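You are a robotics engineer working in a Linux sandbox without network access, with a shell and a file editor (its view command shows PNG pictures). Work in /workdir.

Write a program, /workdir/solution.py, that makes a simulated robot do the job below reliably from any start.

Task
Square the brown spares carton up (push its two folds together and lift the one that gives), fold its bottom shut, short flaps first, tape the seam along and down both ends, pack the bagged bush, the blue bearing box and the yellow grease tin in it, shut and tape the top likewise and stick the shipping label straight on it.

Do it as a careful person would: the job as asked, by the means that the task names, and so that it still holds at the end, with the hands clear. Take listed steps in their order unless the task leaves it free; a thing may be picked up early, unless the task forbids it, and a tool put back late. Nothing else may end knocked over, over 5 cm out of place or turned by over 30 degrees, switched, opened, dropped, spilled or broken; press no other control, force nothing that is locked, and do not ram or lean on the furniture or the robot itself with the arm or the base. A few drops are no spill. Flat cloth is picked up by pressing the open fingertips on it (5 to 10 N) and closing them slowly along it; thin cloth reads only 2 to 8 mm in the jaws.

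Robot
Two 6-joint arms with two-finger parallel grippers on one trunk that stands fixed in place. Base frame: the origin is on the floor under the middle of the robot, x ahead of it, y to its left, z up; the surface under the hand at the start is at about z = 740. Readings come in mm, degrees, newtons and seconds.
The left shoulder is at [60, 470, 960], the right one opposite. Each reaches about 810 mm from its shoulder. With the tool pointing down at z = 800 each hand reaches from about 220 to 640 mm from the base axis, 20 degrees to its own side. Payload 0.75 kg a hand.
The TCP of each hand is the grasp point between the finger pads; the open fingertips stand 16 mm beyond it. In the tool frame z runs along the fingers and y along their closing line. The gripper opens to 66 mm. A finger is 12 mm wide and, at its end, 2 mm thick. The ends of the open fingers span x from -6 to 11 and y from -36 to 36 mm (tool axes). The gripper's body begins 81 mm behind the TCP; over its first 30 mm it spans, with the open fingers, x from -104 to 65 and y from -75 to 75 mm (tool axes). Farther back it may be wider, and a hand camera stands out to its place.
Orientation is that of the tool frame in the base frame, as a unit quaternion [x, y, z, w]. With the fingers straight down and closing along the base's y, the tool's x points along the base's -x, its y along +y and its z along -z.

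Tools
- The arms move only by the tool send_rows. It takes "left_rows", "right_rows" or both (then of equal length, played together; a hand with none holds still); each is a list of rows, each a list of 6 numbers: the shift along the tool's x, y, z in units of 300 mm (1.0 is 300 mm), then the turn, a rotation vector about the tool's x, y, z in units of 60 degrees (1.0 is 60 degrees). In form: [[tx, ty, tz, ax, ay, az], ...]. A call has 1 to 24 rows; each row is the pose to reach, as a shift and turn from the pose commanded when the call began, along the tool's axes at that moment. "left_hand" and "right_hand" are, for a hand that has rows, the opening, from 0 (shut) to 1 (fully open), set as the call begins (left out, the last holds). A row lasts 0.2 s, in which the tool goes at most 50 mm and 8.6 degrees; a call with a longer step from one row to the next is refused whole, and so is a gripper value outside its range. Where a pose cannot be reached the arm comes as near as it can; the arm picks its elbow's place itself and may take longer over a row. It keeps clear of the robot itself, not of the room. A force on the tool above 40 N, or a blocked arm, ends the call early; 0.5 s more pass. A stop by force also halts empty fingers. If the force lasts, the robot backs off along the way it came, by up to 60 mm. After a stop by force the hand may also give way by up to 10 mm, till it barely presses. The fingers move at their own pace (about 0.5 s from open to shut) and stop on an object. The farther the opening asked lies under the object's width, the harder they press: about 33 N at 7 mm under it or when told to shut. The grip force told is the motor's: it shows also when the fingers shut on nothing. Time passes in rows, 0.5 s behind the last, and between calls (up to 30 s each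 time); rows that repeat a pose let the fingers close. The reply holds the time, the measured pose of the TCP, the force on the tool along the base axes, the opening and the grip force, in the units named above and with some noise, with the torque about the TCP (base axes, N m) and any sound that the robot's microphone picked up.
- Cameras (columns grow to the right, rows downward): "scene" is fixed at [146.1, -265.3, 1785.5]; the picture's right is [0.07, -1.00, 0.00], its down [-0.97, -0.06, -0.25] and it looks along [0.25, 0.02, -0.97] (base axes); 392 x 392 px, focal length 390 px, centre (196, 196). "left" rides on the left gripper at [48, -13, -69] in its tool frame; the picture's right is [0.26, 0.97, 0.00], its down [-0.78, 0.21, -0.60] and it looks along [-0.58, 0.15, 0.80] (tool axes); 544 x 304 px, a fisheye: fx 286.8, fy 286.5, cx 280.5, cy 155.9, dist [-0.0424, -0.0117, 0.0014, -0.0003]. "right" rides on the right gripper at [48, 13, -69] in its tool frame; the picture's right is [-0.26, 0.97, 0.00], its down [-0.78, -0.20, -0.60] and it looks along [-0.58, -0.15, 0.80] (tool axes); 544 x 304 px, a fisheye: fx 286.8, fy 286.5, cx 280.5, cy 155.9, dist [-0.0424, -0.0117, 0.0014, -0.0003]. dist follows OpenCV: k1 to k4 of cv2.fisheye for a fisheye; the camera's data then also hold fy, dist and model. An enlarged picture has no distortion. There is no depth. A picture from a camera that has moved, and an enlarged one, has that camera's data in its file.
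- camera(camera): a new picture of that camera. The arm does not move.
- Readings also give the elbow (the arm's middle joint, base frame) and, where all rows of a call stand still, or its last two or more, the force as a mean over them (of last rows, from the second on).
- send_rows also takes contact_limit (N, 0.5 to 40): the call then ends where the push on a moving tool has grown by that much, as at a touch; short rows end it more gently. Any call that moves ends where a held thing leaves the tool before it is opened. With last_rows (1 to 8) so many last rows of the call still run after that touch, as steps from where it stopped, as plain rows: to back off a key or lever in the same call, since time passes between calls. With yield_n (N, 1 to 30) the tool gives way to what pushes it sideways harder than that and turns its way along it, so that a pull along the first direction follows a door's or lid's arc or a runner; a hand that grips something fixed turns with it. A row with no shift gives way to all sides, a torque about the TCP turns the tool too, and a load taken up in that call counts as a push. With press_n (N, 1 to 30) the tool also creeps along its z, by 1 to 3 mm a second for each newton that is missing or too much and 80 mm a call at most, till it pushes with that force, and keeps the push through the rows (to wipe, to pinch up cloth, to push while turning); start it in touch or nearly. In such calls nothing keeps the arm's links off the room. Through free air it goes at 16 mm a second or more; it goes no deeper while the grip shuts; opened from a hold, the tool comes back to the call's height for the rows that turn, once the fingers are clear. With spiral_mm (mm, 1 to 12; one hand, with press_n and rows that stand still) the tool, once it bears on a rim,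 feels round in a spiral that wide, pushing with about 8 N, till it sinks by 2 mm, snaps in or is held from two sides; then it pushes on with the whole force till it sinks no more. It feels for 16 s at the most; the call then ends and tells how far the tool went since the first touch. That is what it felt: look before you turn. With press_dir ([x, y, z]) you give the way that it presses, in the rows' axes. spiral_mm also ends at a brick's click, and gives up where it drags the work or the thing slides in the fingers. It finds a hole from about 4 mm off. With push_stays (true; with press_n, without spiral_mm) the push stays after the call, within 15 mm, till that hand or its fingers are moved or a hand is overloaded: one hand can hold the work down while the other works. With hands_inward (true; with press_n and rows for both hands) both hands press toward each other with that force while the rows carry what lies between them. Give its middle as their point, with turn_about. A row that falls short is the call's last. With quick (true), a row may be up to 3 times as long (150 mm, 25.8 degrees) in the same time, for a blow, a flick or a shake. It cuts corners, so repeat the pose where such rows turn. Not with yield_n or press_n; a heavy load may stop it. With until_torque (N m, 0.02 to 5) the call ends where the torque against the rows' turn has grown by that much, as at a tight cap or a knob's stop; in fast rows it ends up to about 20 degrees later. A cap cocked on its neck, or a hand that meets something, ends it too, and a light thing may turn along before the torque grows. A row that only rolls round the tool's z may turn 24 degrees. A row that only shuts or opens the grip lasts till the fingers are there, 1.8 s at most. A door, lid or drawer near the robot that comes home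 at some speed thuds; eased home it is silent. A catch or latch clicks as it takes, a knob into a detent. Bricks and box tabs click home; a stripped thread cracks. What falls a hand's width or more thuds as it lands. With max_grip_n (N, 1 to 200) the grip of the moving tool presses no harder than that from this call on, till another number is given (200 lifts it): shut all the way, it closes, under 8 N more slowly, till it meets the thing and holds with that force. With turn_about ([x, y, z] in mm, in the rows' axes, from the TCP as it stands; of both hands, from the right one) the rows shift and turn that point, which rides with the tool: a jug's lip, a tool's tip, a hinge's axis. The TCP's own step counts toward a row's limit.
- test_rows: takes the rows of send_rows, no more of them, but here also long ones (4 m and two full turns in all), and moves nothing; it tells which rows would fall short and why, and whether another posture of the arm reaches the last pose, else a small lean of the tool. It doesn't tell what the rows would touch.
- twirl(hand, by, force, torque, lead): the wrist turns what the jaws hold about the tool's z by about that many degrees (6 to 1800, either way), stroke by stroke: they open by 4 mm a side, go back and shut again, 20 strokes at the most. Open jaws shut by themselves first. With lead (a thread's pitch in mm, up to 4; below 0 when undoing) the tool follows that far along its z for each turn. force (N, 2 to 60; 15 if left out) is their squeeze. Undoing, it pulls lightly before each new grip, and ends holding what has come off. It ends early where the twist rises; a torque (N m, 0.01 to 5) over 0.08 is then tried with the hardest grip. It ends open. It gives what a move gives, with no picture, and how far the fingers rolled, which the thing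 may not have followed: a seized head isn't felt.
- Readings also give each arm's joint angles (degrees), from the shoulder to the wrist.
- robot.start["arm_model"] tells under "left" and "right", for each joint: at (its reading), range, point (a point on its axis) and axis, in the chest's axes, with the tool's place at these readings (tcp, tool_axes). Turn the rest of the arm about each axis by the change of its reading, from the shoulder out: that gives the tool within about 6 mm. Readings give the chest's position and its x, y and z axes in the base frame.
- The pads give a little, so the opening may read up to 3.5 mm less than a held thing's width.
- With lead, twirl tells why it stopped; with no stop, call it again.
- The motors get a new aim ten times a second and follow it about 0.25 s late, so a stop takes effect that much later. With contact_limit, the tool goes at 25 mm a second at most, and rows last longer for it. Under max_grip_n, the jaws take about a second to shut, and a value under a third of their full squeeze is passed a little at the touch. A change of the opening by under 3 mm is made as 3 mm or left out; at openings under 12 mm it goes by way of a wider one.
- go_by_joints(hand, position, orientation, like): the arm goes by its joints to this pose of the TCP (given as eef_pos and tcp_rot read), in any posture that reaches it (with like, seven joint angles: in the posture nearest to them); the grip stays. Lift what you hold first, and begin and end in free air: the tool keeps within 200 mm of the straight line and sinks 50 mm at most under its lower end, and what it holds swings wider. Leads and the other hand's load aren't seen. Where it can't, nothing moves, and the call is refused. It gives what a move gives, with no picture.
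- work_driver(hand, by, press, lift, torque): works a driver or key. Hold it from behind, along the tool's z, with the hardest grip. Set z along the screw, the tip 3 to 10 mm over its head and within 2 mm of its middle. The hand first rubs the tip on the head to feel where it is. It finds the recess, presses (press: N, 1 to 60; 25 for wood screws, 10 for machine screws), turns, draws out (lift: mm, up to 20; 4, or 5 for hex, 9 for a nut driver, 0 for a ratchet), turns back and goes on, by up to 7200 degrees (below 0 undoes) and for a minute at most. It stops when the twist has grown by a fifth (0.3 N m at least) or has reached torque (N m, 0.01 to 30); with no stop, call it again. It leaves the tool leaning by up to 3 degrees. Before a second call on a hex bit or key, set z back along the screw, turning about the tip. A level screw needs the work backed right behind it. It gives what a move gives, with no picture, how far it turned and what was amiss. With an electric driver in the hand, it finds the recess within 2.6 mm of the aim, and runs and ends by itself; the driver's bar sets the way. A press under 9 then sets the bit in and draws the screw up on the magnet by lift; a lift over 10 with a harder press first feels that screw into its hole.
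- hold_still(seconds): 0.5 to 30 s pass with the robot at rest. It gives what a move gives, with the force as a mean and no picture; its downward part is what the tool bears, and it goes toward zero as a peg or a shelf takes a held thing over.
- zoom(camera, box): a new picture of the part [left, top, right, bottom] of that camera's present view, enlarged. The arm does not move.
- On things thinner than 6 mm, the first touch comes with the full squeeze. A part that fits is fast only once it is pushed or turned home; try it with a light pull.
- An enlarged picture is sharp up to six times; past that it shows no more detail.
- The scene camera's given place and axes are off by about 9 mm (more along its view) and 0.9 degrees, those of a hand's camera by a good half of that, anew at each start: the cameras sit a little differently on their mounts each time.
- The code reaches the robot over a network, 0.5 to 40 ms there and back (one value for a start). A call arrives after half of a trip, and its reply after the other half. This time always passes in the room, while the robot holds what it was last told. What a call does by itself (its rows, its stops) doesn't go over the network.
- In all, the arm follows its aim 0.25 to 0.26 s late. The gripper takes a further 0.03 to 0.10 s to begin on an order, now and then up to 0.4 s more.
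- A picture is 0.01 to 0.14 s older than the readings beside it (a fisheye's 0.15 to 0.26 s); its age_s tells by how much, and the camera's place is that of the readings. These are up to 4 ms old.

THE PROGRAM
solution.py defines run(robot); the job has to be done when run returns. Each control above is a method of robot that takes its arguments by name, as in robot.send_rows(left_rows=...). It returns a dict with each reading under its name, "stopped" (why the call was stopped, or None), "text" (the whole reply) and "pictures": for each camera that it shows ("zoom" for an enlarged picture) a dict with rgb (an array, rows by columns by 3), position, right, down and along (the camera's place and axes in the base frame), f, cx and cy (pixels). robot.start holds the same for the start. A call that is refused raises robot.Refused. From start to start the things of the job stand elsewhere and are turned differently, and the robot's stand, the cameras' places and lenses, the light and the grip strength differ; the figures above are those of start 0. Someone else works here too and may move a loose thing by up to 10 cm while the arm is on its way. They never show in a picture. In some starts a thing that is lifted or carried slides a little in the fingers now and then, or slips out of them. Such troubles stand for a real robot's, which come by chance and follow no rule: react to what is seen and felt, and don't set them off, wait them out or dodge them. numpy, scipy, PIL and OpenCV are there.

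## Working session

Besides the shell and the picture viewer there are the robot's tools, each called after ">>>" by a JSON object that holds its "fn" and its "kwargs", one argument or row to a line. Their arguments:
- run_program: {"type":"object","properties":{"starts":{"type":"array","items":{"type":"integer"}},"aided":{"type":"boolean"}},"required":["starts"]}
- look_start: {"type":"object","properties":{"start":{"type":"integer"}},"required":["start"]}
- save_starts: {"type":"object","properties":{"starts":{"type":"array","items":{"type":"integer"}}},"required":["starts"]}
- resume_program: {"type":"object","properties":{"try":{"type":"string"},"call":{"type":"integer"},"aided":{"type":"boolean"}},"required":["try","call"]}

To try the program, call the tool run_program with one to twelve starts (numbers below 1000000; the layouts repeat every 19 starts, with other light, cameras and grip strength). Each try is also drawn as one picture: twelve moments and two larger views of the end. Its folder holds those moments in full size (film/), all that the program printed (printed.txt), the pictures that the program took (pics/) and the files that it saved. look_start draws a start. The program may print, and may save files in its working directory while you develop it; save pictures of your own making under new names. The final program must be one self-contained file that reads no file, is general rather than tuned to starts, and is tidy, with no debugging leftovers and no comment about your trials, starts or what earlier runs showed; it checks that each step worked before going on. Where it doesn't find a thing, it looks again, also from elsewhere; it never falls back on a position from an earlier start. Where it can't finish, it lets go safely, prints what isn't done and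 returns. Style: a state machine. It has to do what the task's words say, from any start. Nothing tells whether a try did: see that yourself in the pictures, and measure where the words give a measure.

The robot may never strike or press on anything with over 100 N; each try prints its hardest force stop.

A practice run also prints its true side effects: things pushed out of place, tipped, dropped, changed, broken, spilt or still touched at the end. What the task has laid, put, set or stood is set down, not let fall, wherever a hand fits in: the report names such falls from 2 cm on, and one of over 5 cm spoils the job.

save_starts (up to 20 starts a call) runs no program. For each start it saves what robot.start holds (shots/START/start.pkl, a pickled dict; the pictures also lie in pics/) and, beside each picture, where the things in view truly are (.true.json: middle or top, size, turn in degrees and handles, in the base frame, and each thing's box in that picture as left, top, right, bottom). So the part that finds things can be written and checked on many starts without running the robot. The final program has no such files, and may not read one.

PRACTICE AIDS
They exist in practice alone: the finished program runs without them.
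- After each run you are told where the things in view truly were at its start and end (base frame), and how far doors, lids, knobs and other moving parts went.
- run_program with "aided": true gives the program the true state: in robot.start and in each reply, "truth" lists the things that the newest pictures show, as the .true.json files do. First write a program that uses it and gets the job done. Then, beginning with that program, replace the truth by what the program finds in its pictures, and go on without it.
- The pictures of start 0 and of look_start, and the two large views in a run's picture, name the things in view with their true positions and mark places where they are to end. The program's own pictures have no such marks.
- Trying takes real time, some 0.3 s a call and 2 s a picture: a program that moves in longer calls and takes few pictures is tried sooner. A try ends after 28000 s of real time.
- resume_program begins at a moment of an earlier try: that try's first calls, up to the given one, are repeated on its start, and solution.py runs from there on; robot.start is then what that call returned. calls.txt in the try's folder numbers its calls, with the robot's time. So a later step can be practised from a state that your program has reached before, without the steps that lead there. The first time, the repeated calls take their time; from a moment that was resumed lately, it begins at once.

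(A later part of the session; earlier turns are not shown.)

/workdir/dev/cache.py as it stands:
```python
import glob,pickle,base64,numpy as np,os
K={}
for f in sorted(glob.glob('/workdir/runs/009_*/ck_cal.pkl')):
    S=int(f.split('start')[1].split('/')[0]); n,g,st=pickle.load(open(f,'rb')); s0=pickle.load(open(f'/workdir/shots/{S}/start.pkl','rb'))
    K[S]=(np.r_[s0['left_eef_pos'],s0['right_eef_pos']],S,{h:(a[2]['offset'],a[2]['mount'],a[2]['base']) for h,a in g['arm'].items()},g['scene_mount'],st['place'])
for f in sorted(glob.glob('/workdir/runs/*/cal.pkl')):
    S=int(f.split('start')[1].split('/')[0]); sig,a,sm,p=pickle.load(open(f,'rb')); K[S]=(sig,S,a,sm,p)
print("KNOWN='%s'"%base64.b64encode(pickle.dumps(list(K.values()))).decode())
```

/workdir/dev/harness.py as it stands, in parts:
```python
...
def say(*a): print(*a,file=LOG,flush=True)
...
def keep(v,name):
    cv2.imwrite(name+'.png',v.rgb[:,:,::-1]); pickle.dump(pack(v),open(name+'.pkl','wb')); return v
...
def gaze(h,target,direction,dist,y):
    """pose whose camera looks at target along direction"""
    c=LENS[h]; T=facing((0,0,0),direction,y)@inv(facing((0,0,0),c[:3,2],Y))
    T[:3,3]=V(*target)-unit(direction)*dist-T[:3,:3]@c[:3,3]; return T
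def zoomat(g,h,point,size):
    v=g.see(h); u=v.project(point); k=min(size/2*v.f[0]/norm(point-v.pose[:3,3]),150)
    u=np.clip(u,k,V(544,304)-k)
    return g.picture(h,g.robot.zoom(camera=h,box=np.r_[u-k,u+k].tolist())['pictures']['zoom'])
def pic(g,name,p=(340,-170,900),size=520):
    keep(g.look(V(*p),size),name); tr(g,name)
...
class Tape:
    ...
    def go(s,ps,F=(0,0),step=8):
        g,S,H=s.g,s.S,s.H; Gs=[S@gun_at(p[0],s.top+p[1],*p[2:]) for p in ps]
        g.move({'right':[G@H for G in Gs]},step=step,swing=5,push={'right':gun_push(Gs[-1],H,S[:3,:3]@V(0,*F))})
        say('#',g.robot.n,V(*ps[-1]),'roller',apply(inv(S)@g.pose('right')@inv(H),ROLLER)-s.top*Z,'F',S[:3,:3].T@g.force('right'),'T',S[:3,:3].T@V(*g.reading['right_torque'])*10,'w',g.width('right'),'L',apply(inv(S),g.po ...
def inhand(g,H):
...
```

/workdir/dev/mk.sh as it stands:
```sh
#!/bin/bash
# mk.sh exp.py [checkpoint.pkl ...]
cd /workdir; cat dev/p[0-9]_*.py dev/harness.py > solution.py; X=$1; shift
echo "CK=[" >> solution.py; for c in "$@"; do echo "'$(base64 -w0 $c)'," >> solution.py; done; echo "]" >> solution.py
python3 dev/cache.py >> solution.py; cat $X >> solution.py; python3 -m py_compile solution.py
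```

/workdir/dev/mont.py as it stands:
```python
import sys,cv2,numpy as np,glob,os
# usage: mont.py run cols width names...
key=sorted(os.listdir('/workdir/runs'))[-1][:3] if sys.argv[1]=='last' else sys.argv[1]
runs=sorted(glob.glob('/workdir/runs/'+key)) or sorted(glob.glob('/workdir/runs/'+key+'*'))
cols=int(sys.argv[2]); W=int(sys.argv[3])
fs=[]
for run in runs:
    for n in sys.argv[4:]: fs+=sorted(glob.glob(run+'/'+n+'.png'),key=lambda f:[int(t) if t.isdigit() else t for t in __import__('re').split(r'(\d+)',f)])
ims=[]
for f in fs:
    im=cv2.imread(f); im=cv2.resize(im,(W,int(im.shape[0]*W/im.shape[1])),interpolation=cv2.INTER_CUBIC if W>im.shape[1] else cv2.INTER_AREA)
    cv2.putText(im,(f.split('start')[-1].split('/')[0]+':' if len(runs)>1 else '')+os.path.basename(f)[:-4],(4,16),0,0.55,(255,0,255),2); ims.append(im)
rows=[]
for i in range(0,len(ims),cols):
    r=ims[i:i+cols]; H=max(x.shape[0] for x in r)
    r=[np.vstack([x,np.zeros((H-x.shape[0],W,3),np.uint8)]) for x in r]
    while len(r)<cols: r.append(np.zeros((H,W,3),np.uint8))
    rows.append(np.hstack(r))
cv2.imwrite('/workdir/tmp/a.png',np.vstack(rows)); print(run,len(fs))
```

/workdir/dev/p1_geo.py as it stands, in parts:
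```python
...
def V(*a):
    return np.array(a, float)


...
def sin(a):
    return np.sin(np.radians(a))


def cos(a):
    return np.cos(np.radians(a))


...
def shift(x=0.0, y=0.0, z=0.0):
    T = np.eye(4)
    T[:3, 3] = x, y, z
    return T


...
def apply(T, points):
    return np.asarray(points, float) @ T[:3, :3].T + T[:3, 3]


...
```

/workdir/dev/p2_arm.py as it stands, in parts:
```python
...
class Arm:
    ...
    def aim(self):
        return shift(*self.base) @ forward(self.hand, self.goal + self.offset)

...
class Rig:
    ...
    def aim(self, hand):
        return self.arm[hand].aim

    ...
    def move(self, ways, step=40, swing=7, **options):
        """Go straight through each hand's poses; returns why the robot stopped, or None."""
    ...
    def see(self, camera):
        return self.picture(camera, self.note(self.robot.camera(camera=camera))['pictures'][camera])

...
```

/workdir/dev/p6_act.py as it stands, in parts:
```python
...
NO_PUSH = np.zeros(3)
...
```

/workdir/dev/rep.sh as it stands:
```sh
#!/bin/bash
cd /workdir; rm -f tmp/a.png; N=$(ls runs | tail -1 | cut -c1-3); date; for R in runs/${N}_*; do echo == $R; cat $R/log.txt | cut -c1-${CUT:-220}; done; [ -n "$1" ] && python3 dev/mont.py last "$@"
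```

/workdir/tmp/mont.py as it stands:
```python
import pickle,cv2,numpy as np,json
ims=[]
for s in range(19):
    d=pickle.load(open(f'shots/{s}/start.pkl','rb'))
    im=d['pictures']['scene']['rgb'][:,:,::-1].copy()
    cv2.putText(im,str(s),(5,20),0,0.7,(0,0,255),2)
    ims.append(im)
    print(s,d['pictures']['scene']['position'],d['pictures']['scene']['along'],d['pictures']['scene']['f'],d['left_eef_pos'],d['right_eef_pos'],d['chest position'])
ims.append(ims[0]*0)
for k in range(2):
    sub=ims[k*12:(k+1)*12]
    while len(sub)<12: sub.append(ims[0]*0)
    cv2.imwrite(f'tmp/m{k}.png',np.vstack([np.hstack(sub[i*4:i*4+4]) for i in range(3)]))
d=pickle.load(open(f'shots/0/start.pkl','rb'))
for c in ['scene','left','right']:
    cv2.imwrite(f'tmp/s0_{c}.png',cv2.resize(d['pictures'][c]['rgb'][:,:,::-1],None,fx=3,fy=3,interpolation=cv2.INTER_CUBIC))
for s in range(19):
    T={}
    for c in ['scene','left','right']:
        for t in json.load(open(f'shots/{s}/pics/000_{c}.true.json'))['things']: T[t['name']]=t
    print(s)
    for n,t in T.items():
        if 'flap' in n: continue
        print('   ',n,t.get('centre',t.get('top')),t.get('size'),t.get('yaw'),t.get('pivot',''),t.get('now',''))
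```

View /workdir/tmp/a.png

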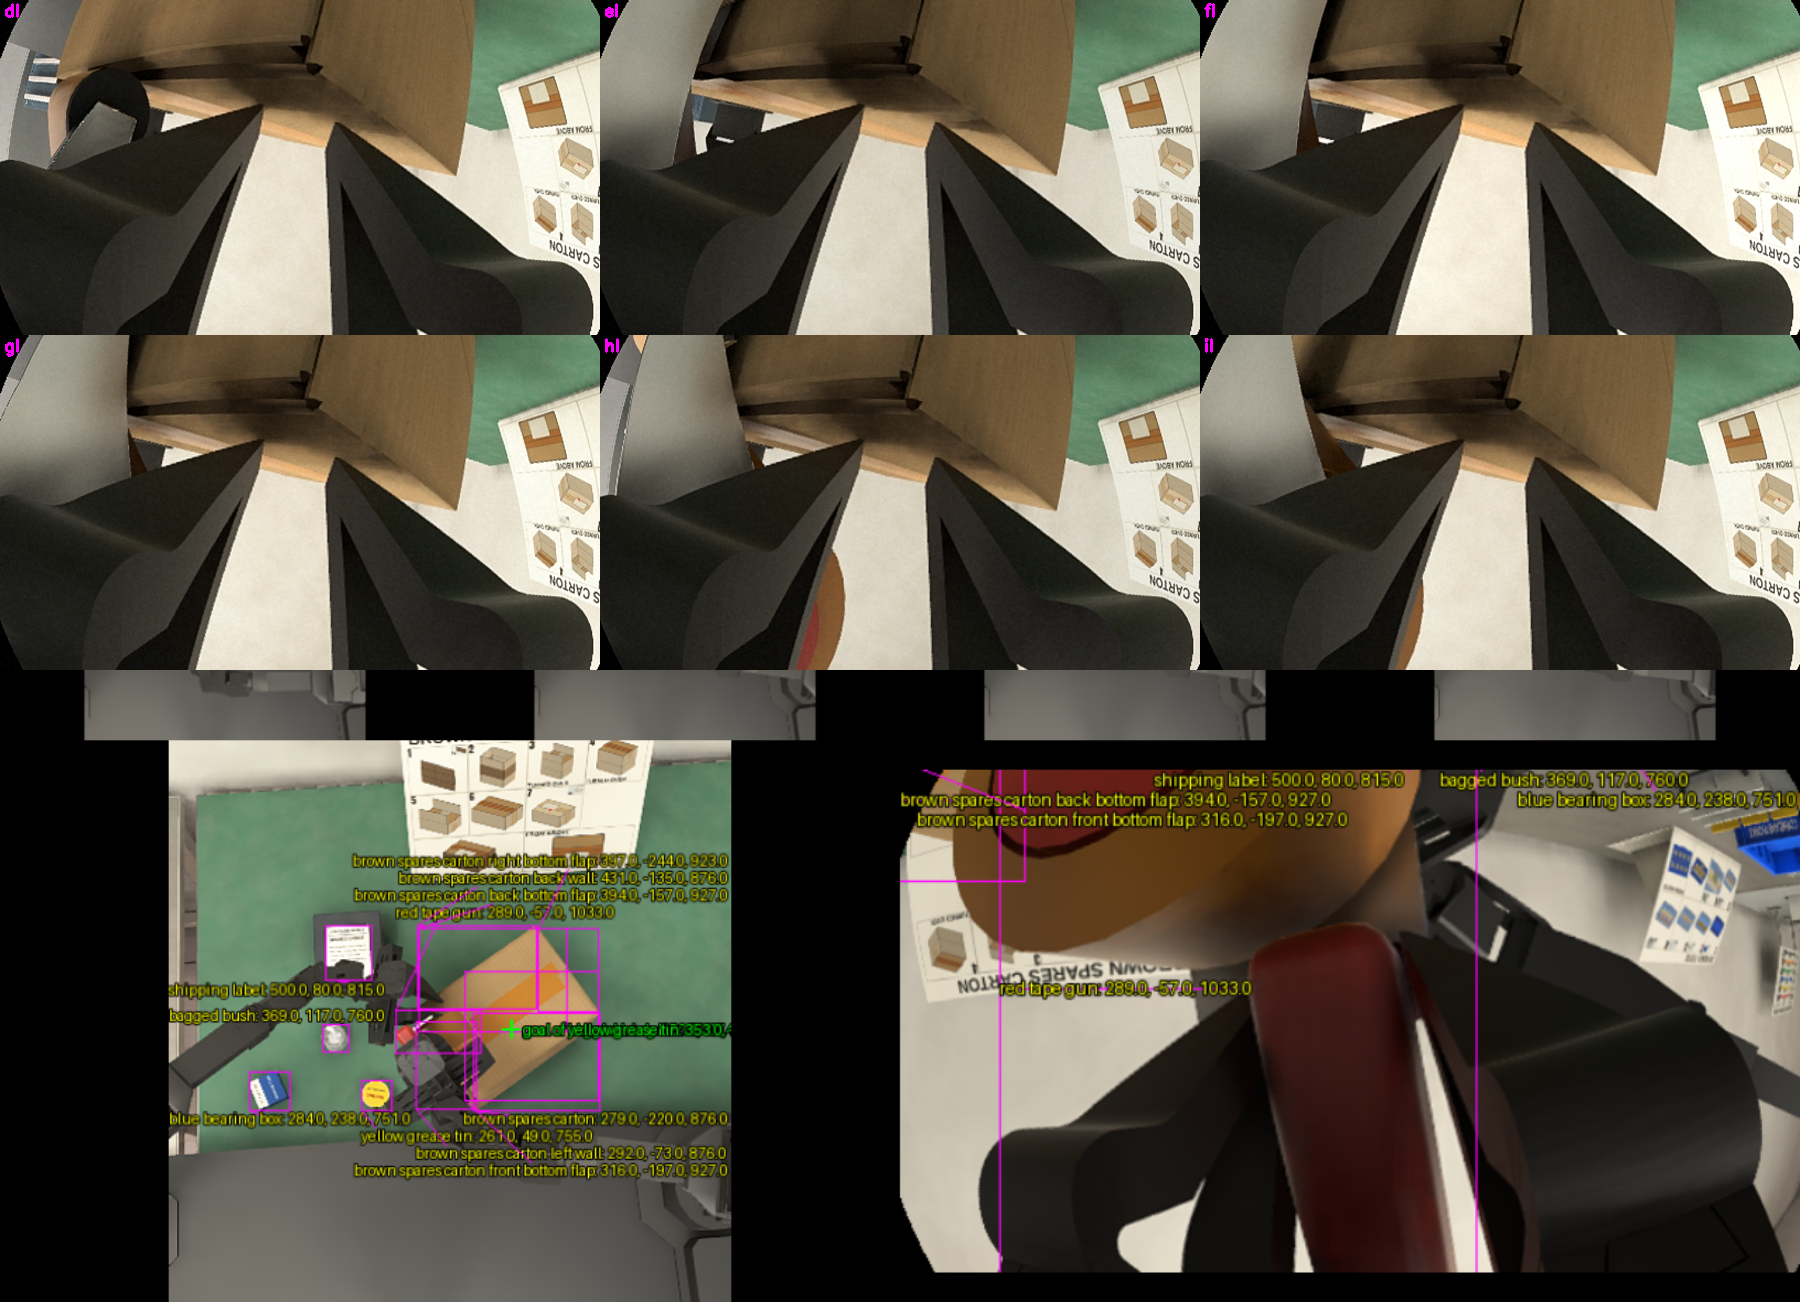

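```bash
cd /workdir && cat > dev/e17.py <<'EOF'
def main(g,st):
    S,G,H=st['S'],st['G'],st['H']; top=191.3; t=Tape(g,S,top,H)
    def both(n): keep(g.see('left'),n+'l'); inhand(g,H); pic(g,n+'s',(300,-80,930),420)
    def about(L,L0=37):
        b=lambda L:V(-24*cos(L)+12*sin(L),24*sin(L)+12*cos(L))
        p=V(135.7,-55)+b(L0)-b(L); return (p[0],p[1],L)
    t.go([about(37)],(-2.5,0))
    t.go([about(30),about(22)],(-3,0))
    t.go([about(15),about(8)],(-3,0))
    p=about(8); t.go([(p[0]+25,p[1],8)],(0,0))
    t.go([(p[0]+60,p[1],30)],(0,0)); both('a')
    g.move({'left':shift(*S[:3,:3]@V(20,10,45))@g.aim('left')},step=10,push={'left':NO_PUSH})
    for i,(d,D) in enumerate([(V(-1,-0.3,-0.5),200),(V(-0.7,-0.7,-0.5),220)]):
        T=gaze('left',apply(S,V(0,135,top-40)),S[:3,:3]@d,D,S[:3,:3]@V(0,-1,0))
        try: g.move({'left':T},swing=3); keep(zoomat(g,'left',apply(S,V(0,145,top-40)),200),'z%d'%i)
        except Trouble as e: say(e)
EOF
dev/mk.sh dev/e17.py runs/042_start13/ck_wall.pkl && python3 dev/dry.py 13 0 v | tail -30
```

```text
resumed 0.0
# 137 [135.7 -55.   37. ] roller [  5.3 120.3 -40.2] F [0. 0. 0.] T [0. 0. 0.] w 20 L [ 67. 103. 170.] [0. 0. 0.]
# 138 [141.5 -51.1  22. ] roller [  6.  122.8 -38.7] F [0. 0. 0.] T [0. 0. 0.] w 20 L [ 67. 103. 170.] [0. 0. 0.]
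# 139 [145.9 -46.2   8. ] roller [  6.  128.1 -36.5] F [0. 0. 0.] T [0. 0. 0.] w 20 L [ 67. 103. 170.] [0. 0. 0.]
# 140 [170.9 -46.2   8. ] roller [  4.6 171.3 -41.9] F [0. 0. 0.] T [0. 0. 0.] w 20 L [ 67. 103. 170.] [0. 0. 0.]
# 141 [205.9 -46.2  30. ] roller [  4.8 202.7 -39.5] F [0. 0. 0.] T [0. 0. 0.] w 20 L [ 67. 103. 170.] [0. 0. 0.]
   INHAND none 20
t 17 calls 17
```

>>> {"fn": "resume_program", "kwargs": {
  "try": "042_start13",
  "call": 136,
  "aided": true
}}

```text
start 13: the program ran to its end; ended at 194 s after 15 calls; force stops 0; side effects: spares gun is still touched; picture: runs/043_start13/film.png
truly, at the start (base frame, mm): brown spares carton middle [370.0, -145.0, 742.0], turned -90.0 degrees; bagged bush middle [369.0, 117.0, 760.0], turned 138.0 degrees; brown spares carton inside top [325.0, -145.0, 828.0], turned -90.0 degrees; blue bearing box middle [284.0, 238.0, 751.0], turned -159.0 degrees; yellow grease tin middle [261.0, 49.0, 755.0], turned -103.0 degrees; shipping label middle [500.0, 80.0, 815.0], turned -90.0 degrees; label feeder middle [526.0, 80.0, 777.0], turned -90.0 degrees; brown spares carton left bottom flap middle [280.0, -110.0, 749.0], turned to 0.0 degrees (shut 90.0, open 0.0); brown spares carton left wall middle [370.0, -110.0, 749.0], turned to 2.0 degrees (shut 90.0, open 0.0); brown spares carton front bottom flap middle [276.0, -145.0, 742.0], turned to 0.0 degrees (shut 90.0, open 0.0); brown spares carton left top flap middle [460.0, -110.0, 749.0], turned to 0.0 degrees (shut 90.0, open 0.0); brown spares carton back bottom flap middle [276.0, -315.0, 752.0], turned to 0.0 degrees (shut 90.0, open 0.0); brown spares carton back wall middle [370.0, -315.0, 752.0], turned to 178.0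 degrees (shut 90.0, open 0.0); brown spares carton front top flap middle [464.0, -145.0, 742.0], turned to 0.0 degrees (shut 90.0, open 0.0); brown spares carton back top flap middle [464.0, -315.0, 752.0], turned to 0.0 degrees (shut 90.0, open 0.0)
truly, at the end (base frame, mm): brown spares carton middle [279.0, -220.0, 876.0], turned -59.0 degrees; bagged bush middle [369.0, 117.0, 760.0], turned 138.0 degrees; brown spares carton inside top [353.0, -174.0, 921.0], turned -59.0 degrees; blue bearing box middle [284.0, 238.0, 751.0], turned -159.0 degrees; yellow grease tin middle [261.0, 49.0, 755.0], turned -103.0 degrees; shipping label middle [500.0, 80.0, 815.0], turned -90.0 degrees; red tape gun middle [228.0, 25.0, 1035.0], turned -57.0 degrees; brown spares carton left wall middle [292.0, -73.0, 876.0], turned to 87.7 degrees (shut 90.0, open 0.0); brown spares carton left bottom flap middle [313.0, -111.0, 923.0], turned to 90.0 degrees (shut 90.0, open 0.0); brown spares carton left top flap middle [292.0, -73.0, 787.0], turned to -0.0 degrees (shut 90.0, open 0.0); brown spares carton back bottom flap middle [394.0, -157.0, 927.0], turned to 90.3 degrees (shut 90.0, open 0.0); brown spares carton back wall middle [431.0, -135.0, 876.0], turned to 92.3 degrees (shut 90.0, open 0.0); brown spares carton front bottom flap middle [316.0, -197.0, 927.0], turned to 90.2 degrees (shut 90.0, open 0.0); label feeder middle [526.0, 80.0, 777.0], turned -90.0 degrees; brown spares carton back top flap middle [431.0, -135.0, 783.0], turned to 0.1 degrees (shut 90.0, open 0.0); brown spares carton right bottom flap middle [397.0, -244.0, 923.0], turned to 90.0 degrees (shut 90.0, open 0.0)
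truly, parts that move: brown spares carton left bottom flap turns from 90 (shut) to 0 (open) degrees: 0 at the start, 0 to 90 on the way, 90 at the end; brown spares carton left wall turns from 90 (shut) to 0 (open) degrees: 2 at the start, 2 to 87.7 on the way, 87.7 at the end; brown spares carton front bottom flap turns from 90 (shut) to 0 (open) degrees: 0 at the start, 0 to 90.3 on the way, 90.2 at the end; brown spares carton left top flap turns from 90 (shut) to 0 (open) degrees: 0 at the start, 0 to 0 on the way, -0 at the end; brown spares carton back bottom flap turns from 90 (shut) to 0 (open) degrees: 0 at the start, 0 to 90.3 on the way, 90.3 at the end; brown spares carton back wall turns from 90 (shut) to 0 (open) degrees: 178 at the start, 92.3 to 178 on the way, 92.3 at the end; brown spares carton front top flap turns from 90 (shut) to 0 (open) degrees: 0 at the start, 0 to 1.3 on the way, 1.2 at the end; brown spares carton back top flap turns from 90 (shut) to 0 (open) degrees: 0 at the start, 0 to 0.1 on the way, 0.1 at the end
```

```bash
cd /workdir && dev/rep.sh 3 520 'as' 'z?'
```

```text
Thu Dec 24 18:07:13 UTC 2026
== runs/043_start13
resumed 0.3
# 137 [135.7 -55.   37. ] roller [ -2.4 137.9 -53.9] F [ 2.8  7.  -4.6] T [ 5.5 -1.7 -1.4] w 22.1 L [ 67.  94. 204.] [-1.  2. 14.]
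# 138 [141.5 -51.1  22. ] roller [ -1.3 143.3 -47.4] F [ 1.7  6.9 -2.4] T [ 4.5  0.1 -1.2] w 22.1 L [ 67.  94. 204.] [ 0.  1. 13.]
# 139 [145.9 -46.2   8. ] roller [  2.9 148.3 -36.6] F [1.9 4.8 1.3] T [ 4.4  1.3 -1.6] w 22.1 L [ 67.  94. 204.] [-1.  2. 13.]
# 140 [170.9 -46.2   8. ] roller [  0.9 170.  -44.2] F [-1.6 -2.  -5.2] T [ 1.3 -1.   0.8] w 21.8 L [ 67.  94. 204.] [ 0.  0. 14.]
# 141 [205.9 -46.2  30. ] roller [ -1.1 205.  -43.8] F [-2.7 -3.1 -4.8] T [ 2.7 -0.6  0.7] w 21.8 L [ 67.  94. 204.] [-1.  1. 13.]
   INHAND scene mid [ 2.6  3.6 -4.5] handle [ 2.1  5.9 -4.2] roller~ [ 3.4  0.3 -4.9] w 21.8 27.7 q [ 90.  28.  70. -62.  75.  57.]
   TRUTH as carton@[ 279 -220  876] y-59.0 t90 bbf=90 btf=0 bw=92 fbf=90 lbf=90 ltf=-0 lw=88 rbf=90 rw=88 red tape gun@[ 240   20 1035] y-58.0 t90
/workdir/runs/043_start13 3
```

View /workdir/tmp/a.png

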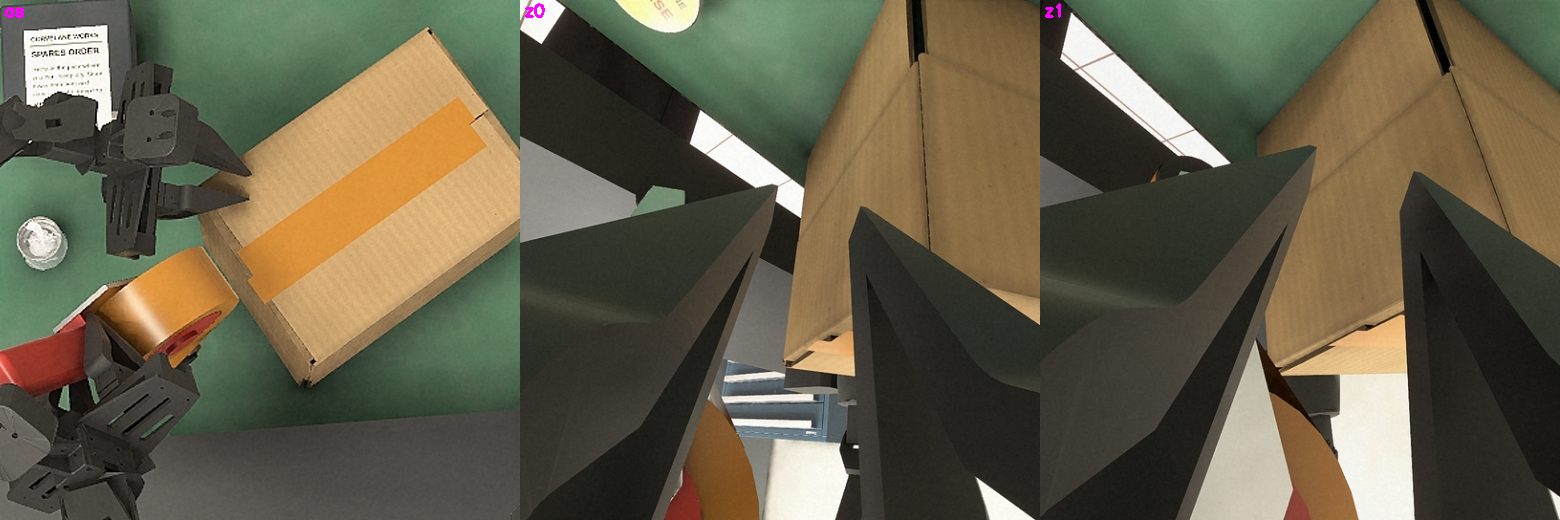

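```bash
cd /workdir && cut -c1-200 runs/027_start13/log.txt | head -40; ls runs/027_start13 runs/028_start13; tail -34 runs/027_start13/solution.py | cut -c1-220
```

```text
#105 at r p [ 365 -570  762] e [-0.4 -0.6 -1.3] [-0.3  0.3 -0.2] F [-2  1  2] w 49.8 q [ -32   21  147  123   26 -162]
#106 shut r p [ 366 -570  762] e [ 0.6 -0.3 -1.5] [-0.2  0.1  0.2] F [-2  1  3] w 21.8 q [ -32   21  147  122   26 -162]
   TRUTH  carton@[ 244 -101  876] y-95.0 t90 bbf=90 btf=-1 bw=88 fbf=90 ftf=2 lbf=94 ltf=-0 lw=92 rbf=95 red tape gun@[ 410 -547  769] y10.0 t0
#108 lift r p [ 363 -568  958] e [-2.5  1.6 -4.8] [-0.   0.8  0.6] F [-1  1 -7] w 21.8 q [-32 -19 136  34  40 -64]
# 110  (-190, 215) roller [  -0.4 -187.8  212.1] F [ 0. -2. -6.] T [0.12, 0.03, 0.04] w 21.6 L [ -9.  81. 207.] [ 1. -3. 11.]
   TRUTH as carton@[ 244 -101  876] y-95.0 t90 bbf=90 btf=-1 bw=88 fbf=90 ftf=2 lbf=94 ltf=-0 lw=92 rbf=95 rw=92 red tape gun@[ 317 -346 1092] y3.0 t92
CHECKPOINT gun call 112 t 164.7
[{'name': 'red tape gun', 'centre': [317.0, -346.0, 1092.0], 'size': [307.0, 125.0, 58.0], 'yaw': 3.0, 'tilt': 92, 'foot_top_z': [937.0, 1247.0], 'handles': [[315.0, -329.0, 1185.0]]}]
# 113  (-160, 140) roller [  -0.3 -158.3  139.5] F [ 1.  1. -2.] T [0.05, 0.03, -0.07] w 21.6 L [ -9.  81. 207.] [-0. -2. 12.]
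# 114  (-137, 140) roller [  -0.6 -136.5  138.7] F [ 0. -2. -4.] T [0.11, 0.04, 0.07] w 21.6 L [ -9.  81. 207.] [ 1. -2. 12.]
# 115  (-135.7, 140) roller [  -1.3 -135.1  139.4] F [-0. -2. -6.] T [-0.25, 0.04, -0.06] w 21.6 L [ -9.  81. 207.] [ 1. -1. 11.]
   TRUTH bs carton@[ 244 -101  876] y-95.0 t90 bbf=90 btf=-1 bw=88 fbf=90 ftf=2 lbf=94 ltf=-0 lw=92 rbf=95 rw=92 red tape gun@[ 322 -290 1020] y-18.0 t93
# 118  (-135.7, 188) roller [  -2.  -134.4  188.5] F [-0. -2. -6.] T [-0.25, -0.02, 0.13] w 21.6 L [-10.  81. 206.] [-0. -1. 12.]
   TRUTH cs carton@[ 244 -101  876] y-95.0 t90 bbf=90 btf=-1 bw=88 fbf=90 ftf=2 lbf=94 ltf=-0 lw=92 rbf=95 rw=92 red tape gun@[ 321 -289 1069] y-19.0 t93
# 121  (np.float64(-123.7), np.float64(203.3)) roller [  -2.8 -130.2  194.5] F [ 0. -4. -3.] T [-0.13, 0.04, 0.1] w 21.6 L [-10.  81. 206.] [-0. -2. 11.]
   TRUTH ds carton@[ 244 -101  876] y-95.0 t90 bbf=90 btf=-1 bw=88 fbf=90 ftf=2 lbf=94 ltf=-0 lw=92 rbf=95 rw=92 red tape gun@[ 322 -284 1075] y-45.0 t92
# 124  (-70, 203.3) roller [  5.9 -95.  196.4] F [-0. -7.  1.] T [-0.91, 0.02, 0.08] w 24.4 L [-10.  81. 206.] [-0. -1. 12.]
   TRUTH es carton@[ 244 -101  876] y-95.0 t90 bbf=90 btf=-1 bw=88 fbf=90 ftf=2 lbf=94 ltf=-0 lw=92 rbf=95 rw=92 red tape gun@[ 332 -251 1083] y-94.0 t90
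# 127  (0, 203.3) roller [  3.5  -8.8 202.9] F [-1. -2.  5.] T [-0.32, 0.11, 0.08] w 26.6 L [ -9.  81. 206.] [ 0. -2. 10.]
   TRUTH fs carton@[ 244 -100  876] y-95.0 t90 bbf=90 btf=-1 bw=88 fbf=90 ftf=2 lbf=94 ltf=-0 lw=92 rbf=95 rw=92 red tape gun@[ 334 -177 1091] y-103.0 t85
CHECKPOINT mid call 129 t 177.2
runs/027_start13:
al.pkl
al.png
as.pkl
as.png
bl.pkl
bl.png
bs.pkl
bs.png
calls.txt
ck_gun.pkl
ck_mid.pkl
cl.pkl
cl.png
cs.pkl
cs.png
dl.pkl
dl.png
ds.pkl
ds.png
el.pkl
el.png
es.pkl
es.png
film
film.png
fl.pkl
fl.png
fs.pkl
fs.png
log.txt
pics
printed.txt
solution.py

runs/028_start13:
calls.txt
film
film.png
log.txt
pics
printed.txt
solution.py
KNOWN='gASVPwsAAAAAAABdlCgojBZudW1weS5fY29yZS5tdWx0aWFycmF5lIwMX3JlY29uc3RydWN0lJOUjAVudW1weZSMB25kYXJyYXmUk5RLAIWUQwFilIeUUpQoSwFLBoWUaASMBWR0eXBllJOUjAJmOJSJiIeUUpQoSwOMATyUTk5OSv////9K/////0sAdJRiiUMwAAAAAADQdUBmZmZmZ
SIDE={'left':1,'right':-1}
def pic(g,name,p=(340,-140,900),size=520):
    keep(g.look(V(*p),size),name); tr(g,name)
def holdpose(S,top,x,y,z,lean=30,f=1): return S@facing(V(x,y,top+3.7+z),V(0,-sin(lean),-cos(lean)),f*X)@shift(-3,0,-16)
def guntruth(g):
    t=g.robot.truth['red tape gun']; return shift(*t['centre'])@turn(z=t['yaw'])@shift(38,10)
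def gunat(p,lean):
    T=np.eye(4); T[:3,:3]=np.column_stack([-Z,-Y,-X]); return shift(*p)@turn(x=-lean)@T@shift(-104,60)
H=shift(-86,-27,-6)@turn(y=-35)@DOWN
def takegun(g):
    g.jump('right',PARK['right'])
    G=shift(409.5,-545,769)@turn(z=9.5)@shift(38,10)
    g.jump('right',G@H@shift(z=-120)); g.move({'right':G@H@shift(z=-40)},grip={'right':50}); g.move({'right':G@H},step=10); show(g,'at',['right'])
    g.grip({'right':0},6); show(g,'shut',['right']); tr(g)
    g.move({'right':shift(z=40)@G@H},step=8); g.move({'right':shift(z=200)@G@H},step=20);show(g,'lift',['right'])
    return G

W=V(0,0,5)
def main(g,st):
    S=shift(330.5,-106,740)@turn(z=-5); top=191.3
    def at(y,z,lean=0,x=0): return S@gunat((x,y,z),lean)@H
    def go(ps,F=(0,0),step=8,tag=''):
        stop=g.move({'right':[at(*p) for p in ps]},step=step,swing=5,push={'right':W+S[:3,:3]@V(0,*F)})
        say('#',g.robot.n,tag,ps[-1],'roller',apply(inv(S)@g.pose('right')@inv(H),V(104,-60,0)),'F',g.force('right').round(),'T',g.reading['right_torque'],'w',g.width('right'),'L',apply(inv(S),g.pose('left')[:3,3]).round
    def both(n): keep(g.see('left'),n+'l'); pic(g,n+'s',(340,-140,930),420)
    if 'G' not in st:
        G=takegun(g)
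        go([(-190,215)],step=25); both('a'); save(g,'gun',dict(S=S,G=G)); say([t for t in g.robot.fresh if 'gun' in t['name']])
    go([(-160,140)],step=15); go([(-137,140)],step=5); go([(-135.7,140)]*3,(5,0)); both('b')
    go([(-135.7,188)],(5,0)); both('c')
    go([(-123.7-12*cos(a),top+12*sin(a)) for a in (0,30,60,90)],(0,-6)); both('d')
    go([(-70,top+12)],(0,-8)); both('e')
    go([(0,top+12)],(0,-8)); both('f'); save(g,'mid',dict(S=S,G=0))
```

```bash
cd /workdir && python3 dev/mont.py 027_start13 3 600 '[b-f]s' 'al' '[b-f]l'
```

```text
/workdir/runs/027_start13 11
```

View /workdir/tmp/a.png

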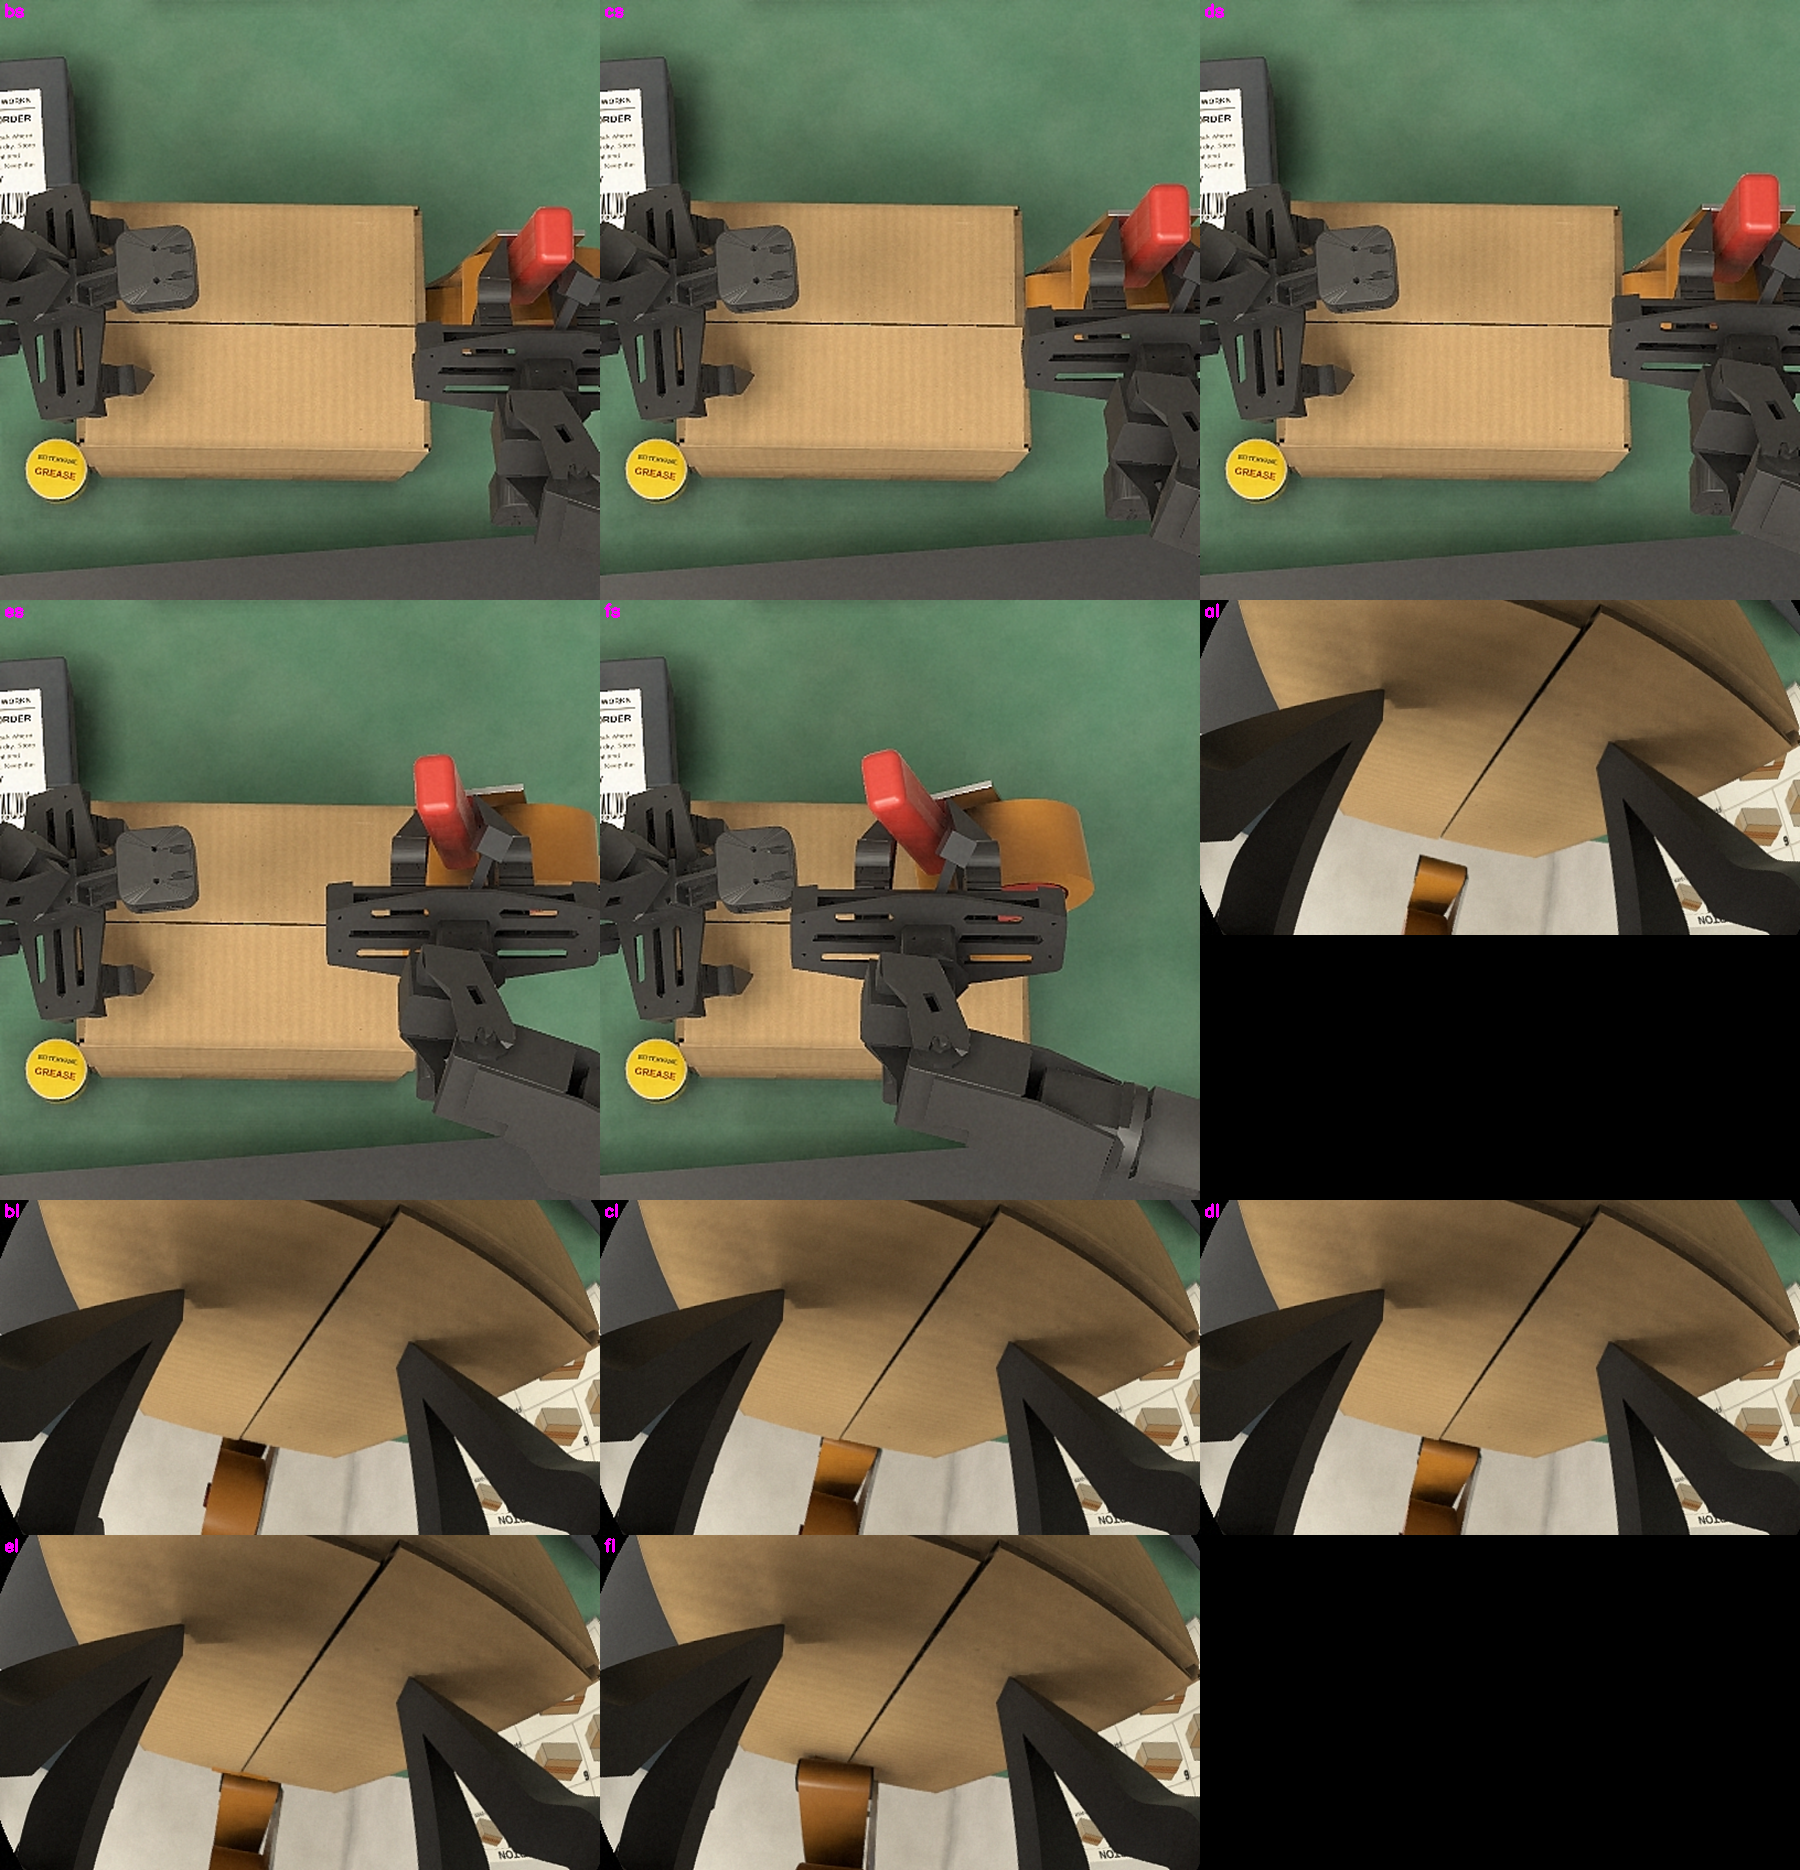

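```bash
cd /workdir && cut -c1-200 runs/029_start13/log.txt | head -20; ls runs/029_start13; tail -9 runs/029_start13/solution.py | cut -c1-240; python3 dev/mont.py 029_start13 3 560 '[a-eg-z]*'
```

```text
resumed 9.3
# 130  (0, 216.3) roller [ -0.1   0.8 212.6] F [-0. -2. -6.] T [0.12, -0.03, 0.06] w 21.8 L [ -9.  81. 206.] [-1. -1. 12.]
   TRUTH as 
   TRUTH bs 
CHOSE left ((np.float64(6.123233995736766e-17), np.float64(1.0), 0),) 7 [ 82.  23.  79. -26.  42.  62.]
   TRUTH cs 
# 140  (0, 251.3, 0) roller [  1.    1.9 251.4] F [-1. -3. -6.] T [0.1, -0.11, 0.07] w 21.8 L [-125.    2.  256.] [0. 3. 0.]
   TRUTH ds 
# 144  (50, 251.3, -15) roller [ -2.   51.5 251.7] F [-0.  3. -2.] T [-0.01, 0.03, -0.04] w 21.8 L [-125.    1.  256.] [-1.  2.  0.]
   TRUTH es 
al.pkl
al.png
as.pkl
as.png
bl.pkl
bl.png
bs.pkl
bs.png
calls.txt
cl.pkl
cl.png
cs.pkl
cs.png
dl.pkl
dl.png
ds.pkl
ds.png
el.pkl
el.png
es.pkl
es.png
film
film.png
log.txt
pics
printed.txt
solution.py
    go([(0,top+25)],(0,0)); both('a')
    g.move({'left':[shift(0,20,60)@g.aim('left'),shift(0,100,100)@g.aim('left')]},push={'left':V(0,0,0)},step=12); both('b')
    tgt=apply(S,V(0,-60,top+20))
    def view(tgt,d,dist):
        def make(y): return [gaze('left',tgt,d,dist,V(*y))]
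        o,q=choose(g,'left',make,[((cos(a),sin(a),0),) for a in range(0,360,30)]); g.jump('left',make(*o)[0],q)
    view(tgt,V(0.8,-0.5,-0.3),230)
    def z(n,p=tgt): keep(zoomat(g,'left',p,240),n+'l'); pic(g,n+'s',(340,-140,930),420)
    z('c'); go([(0,top+60,0)],(0,0)); z('d'); go([(50,top+60,-15)],(0,0)); z('e',tgt+V(0,30,20))
/workdir/runs/029_start13 10
```

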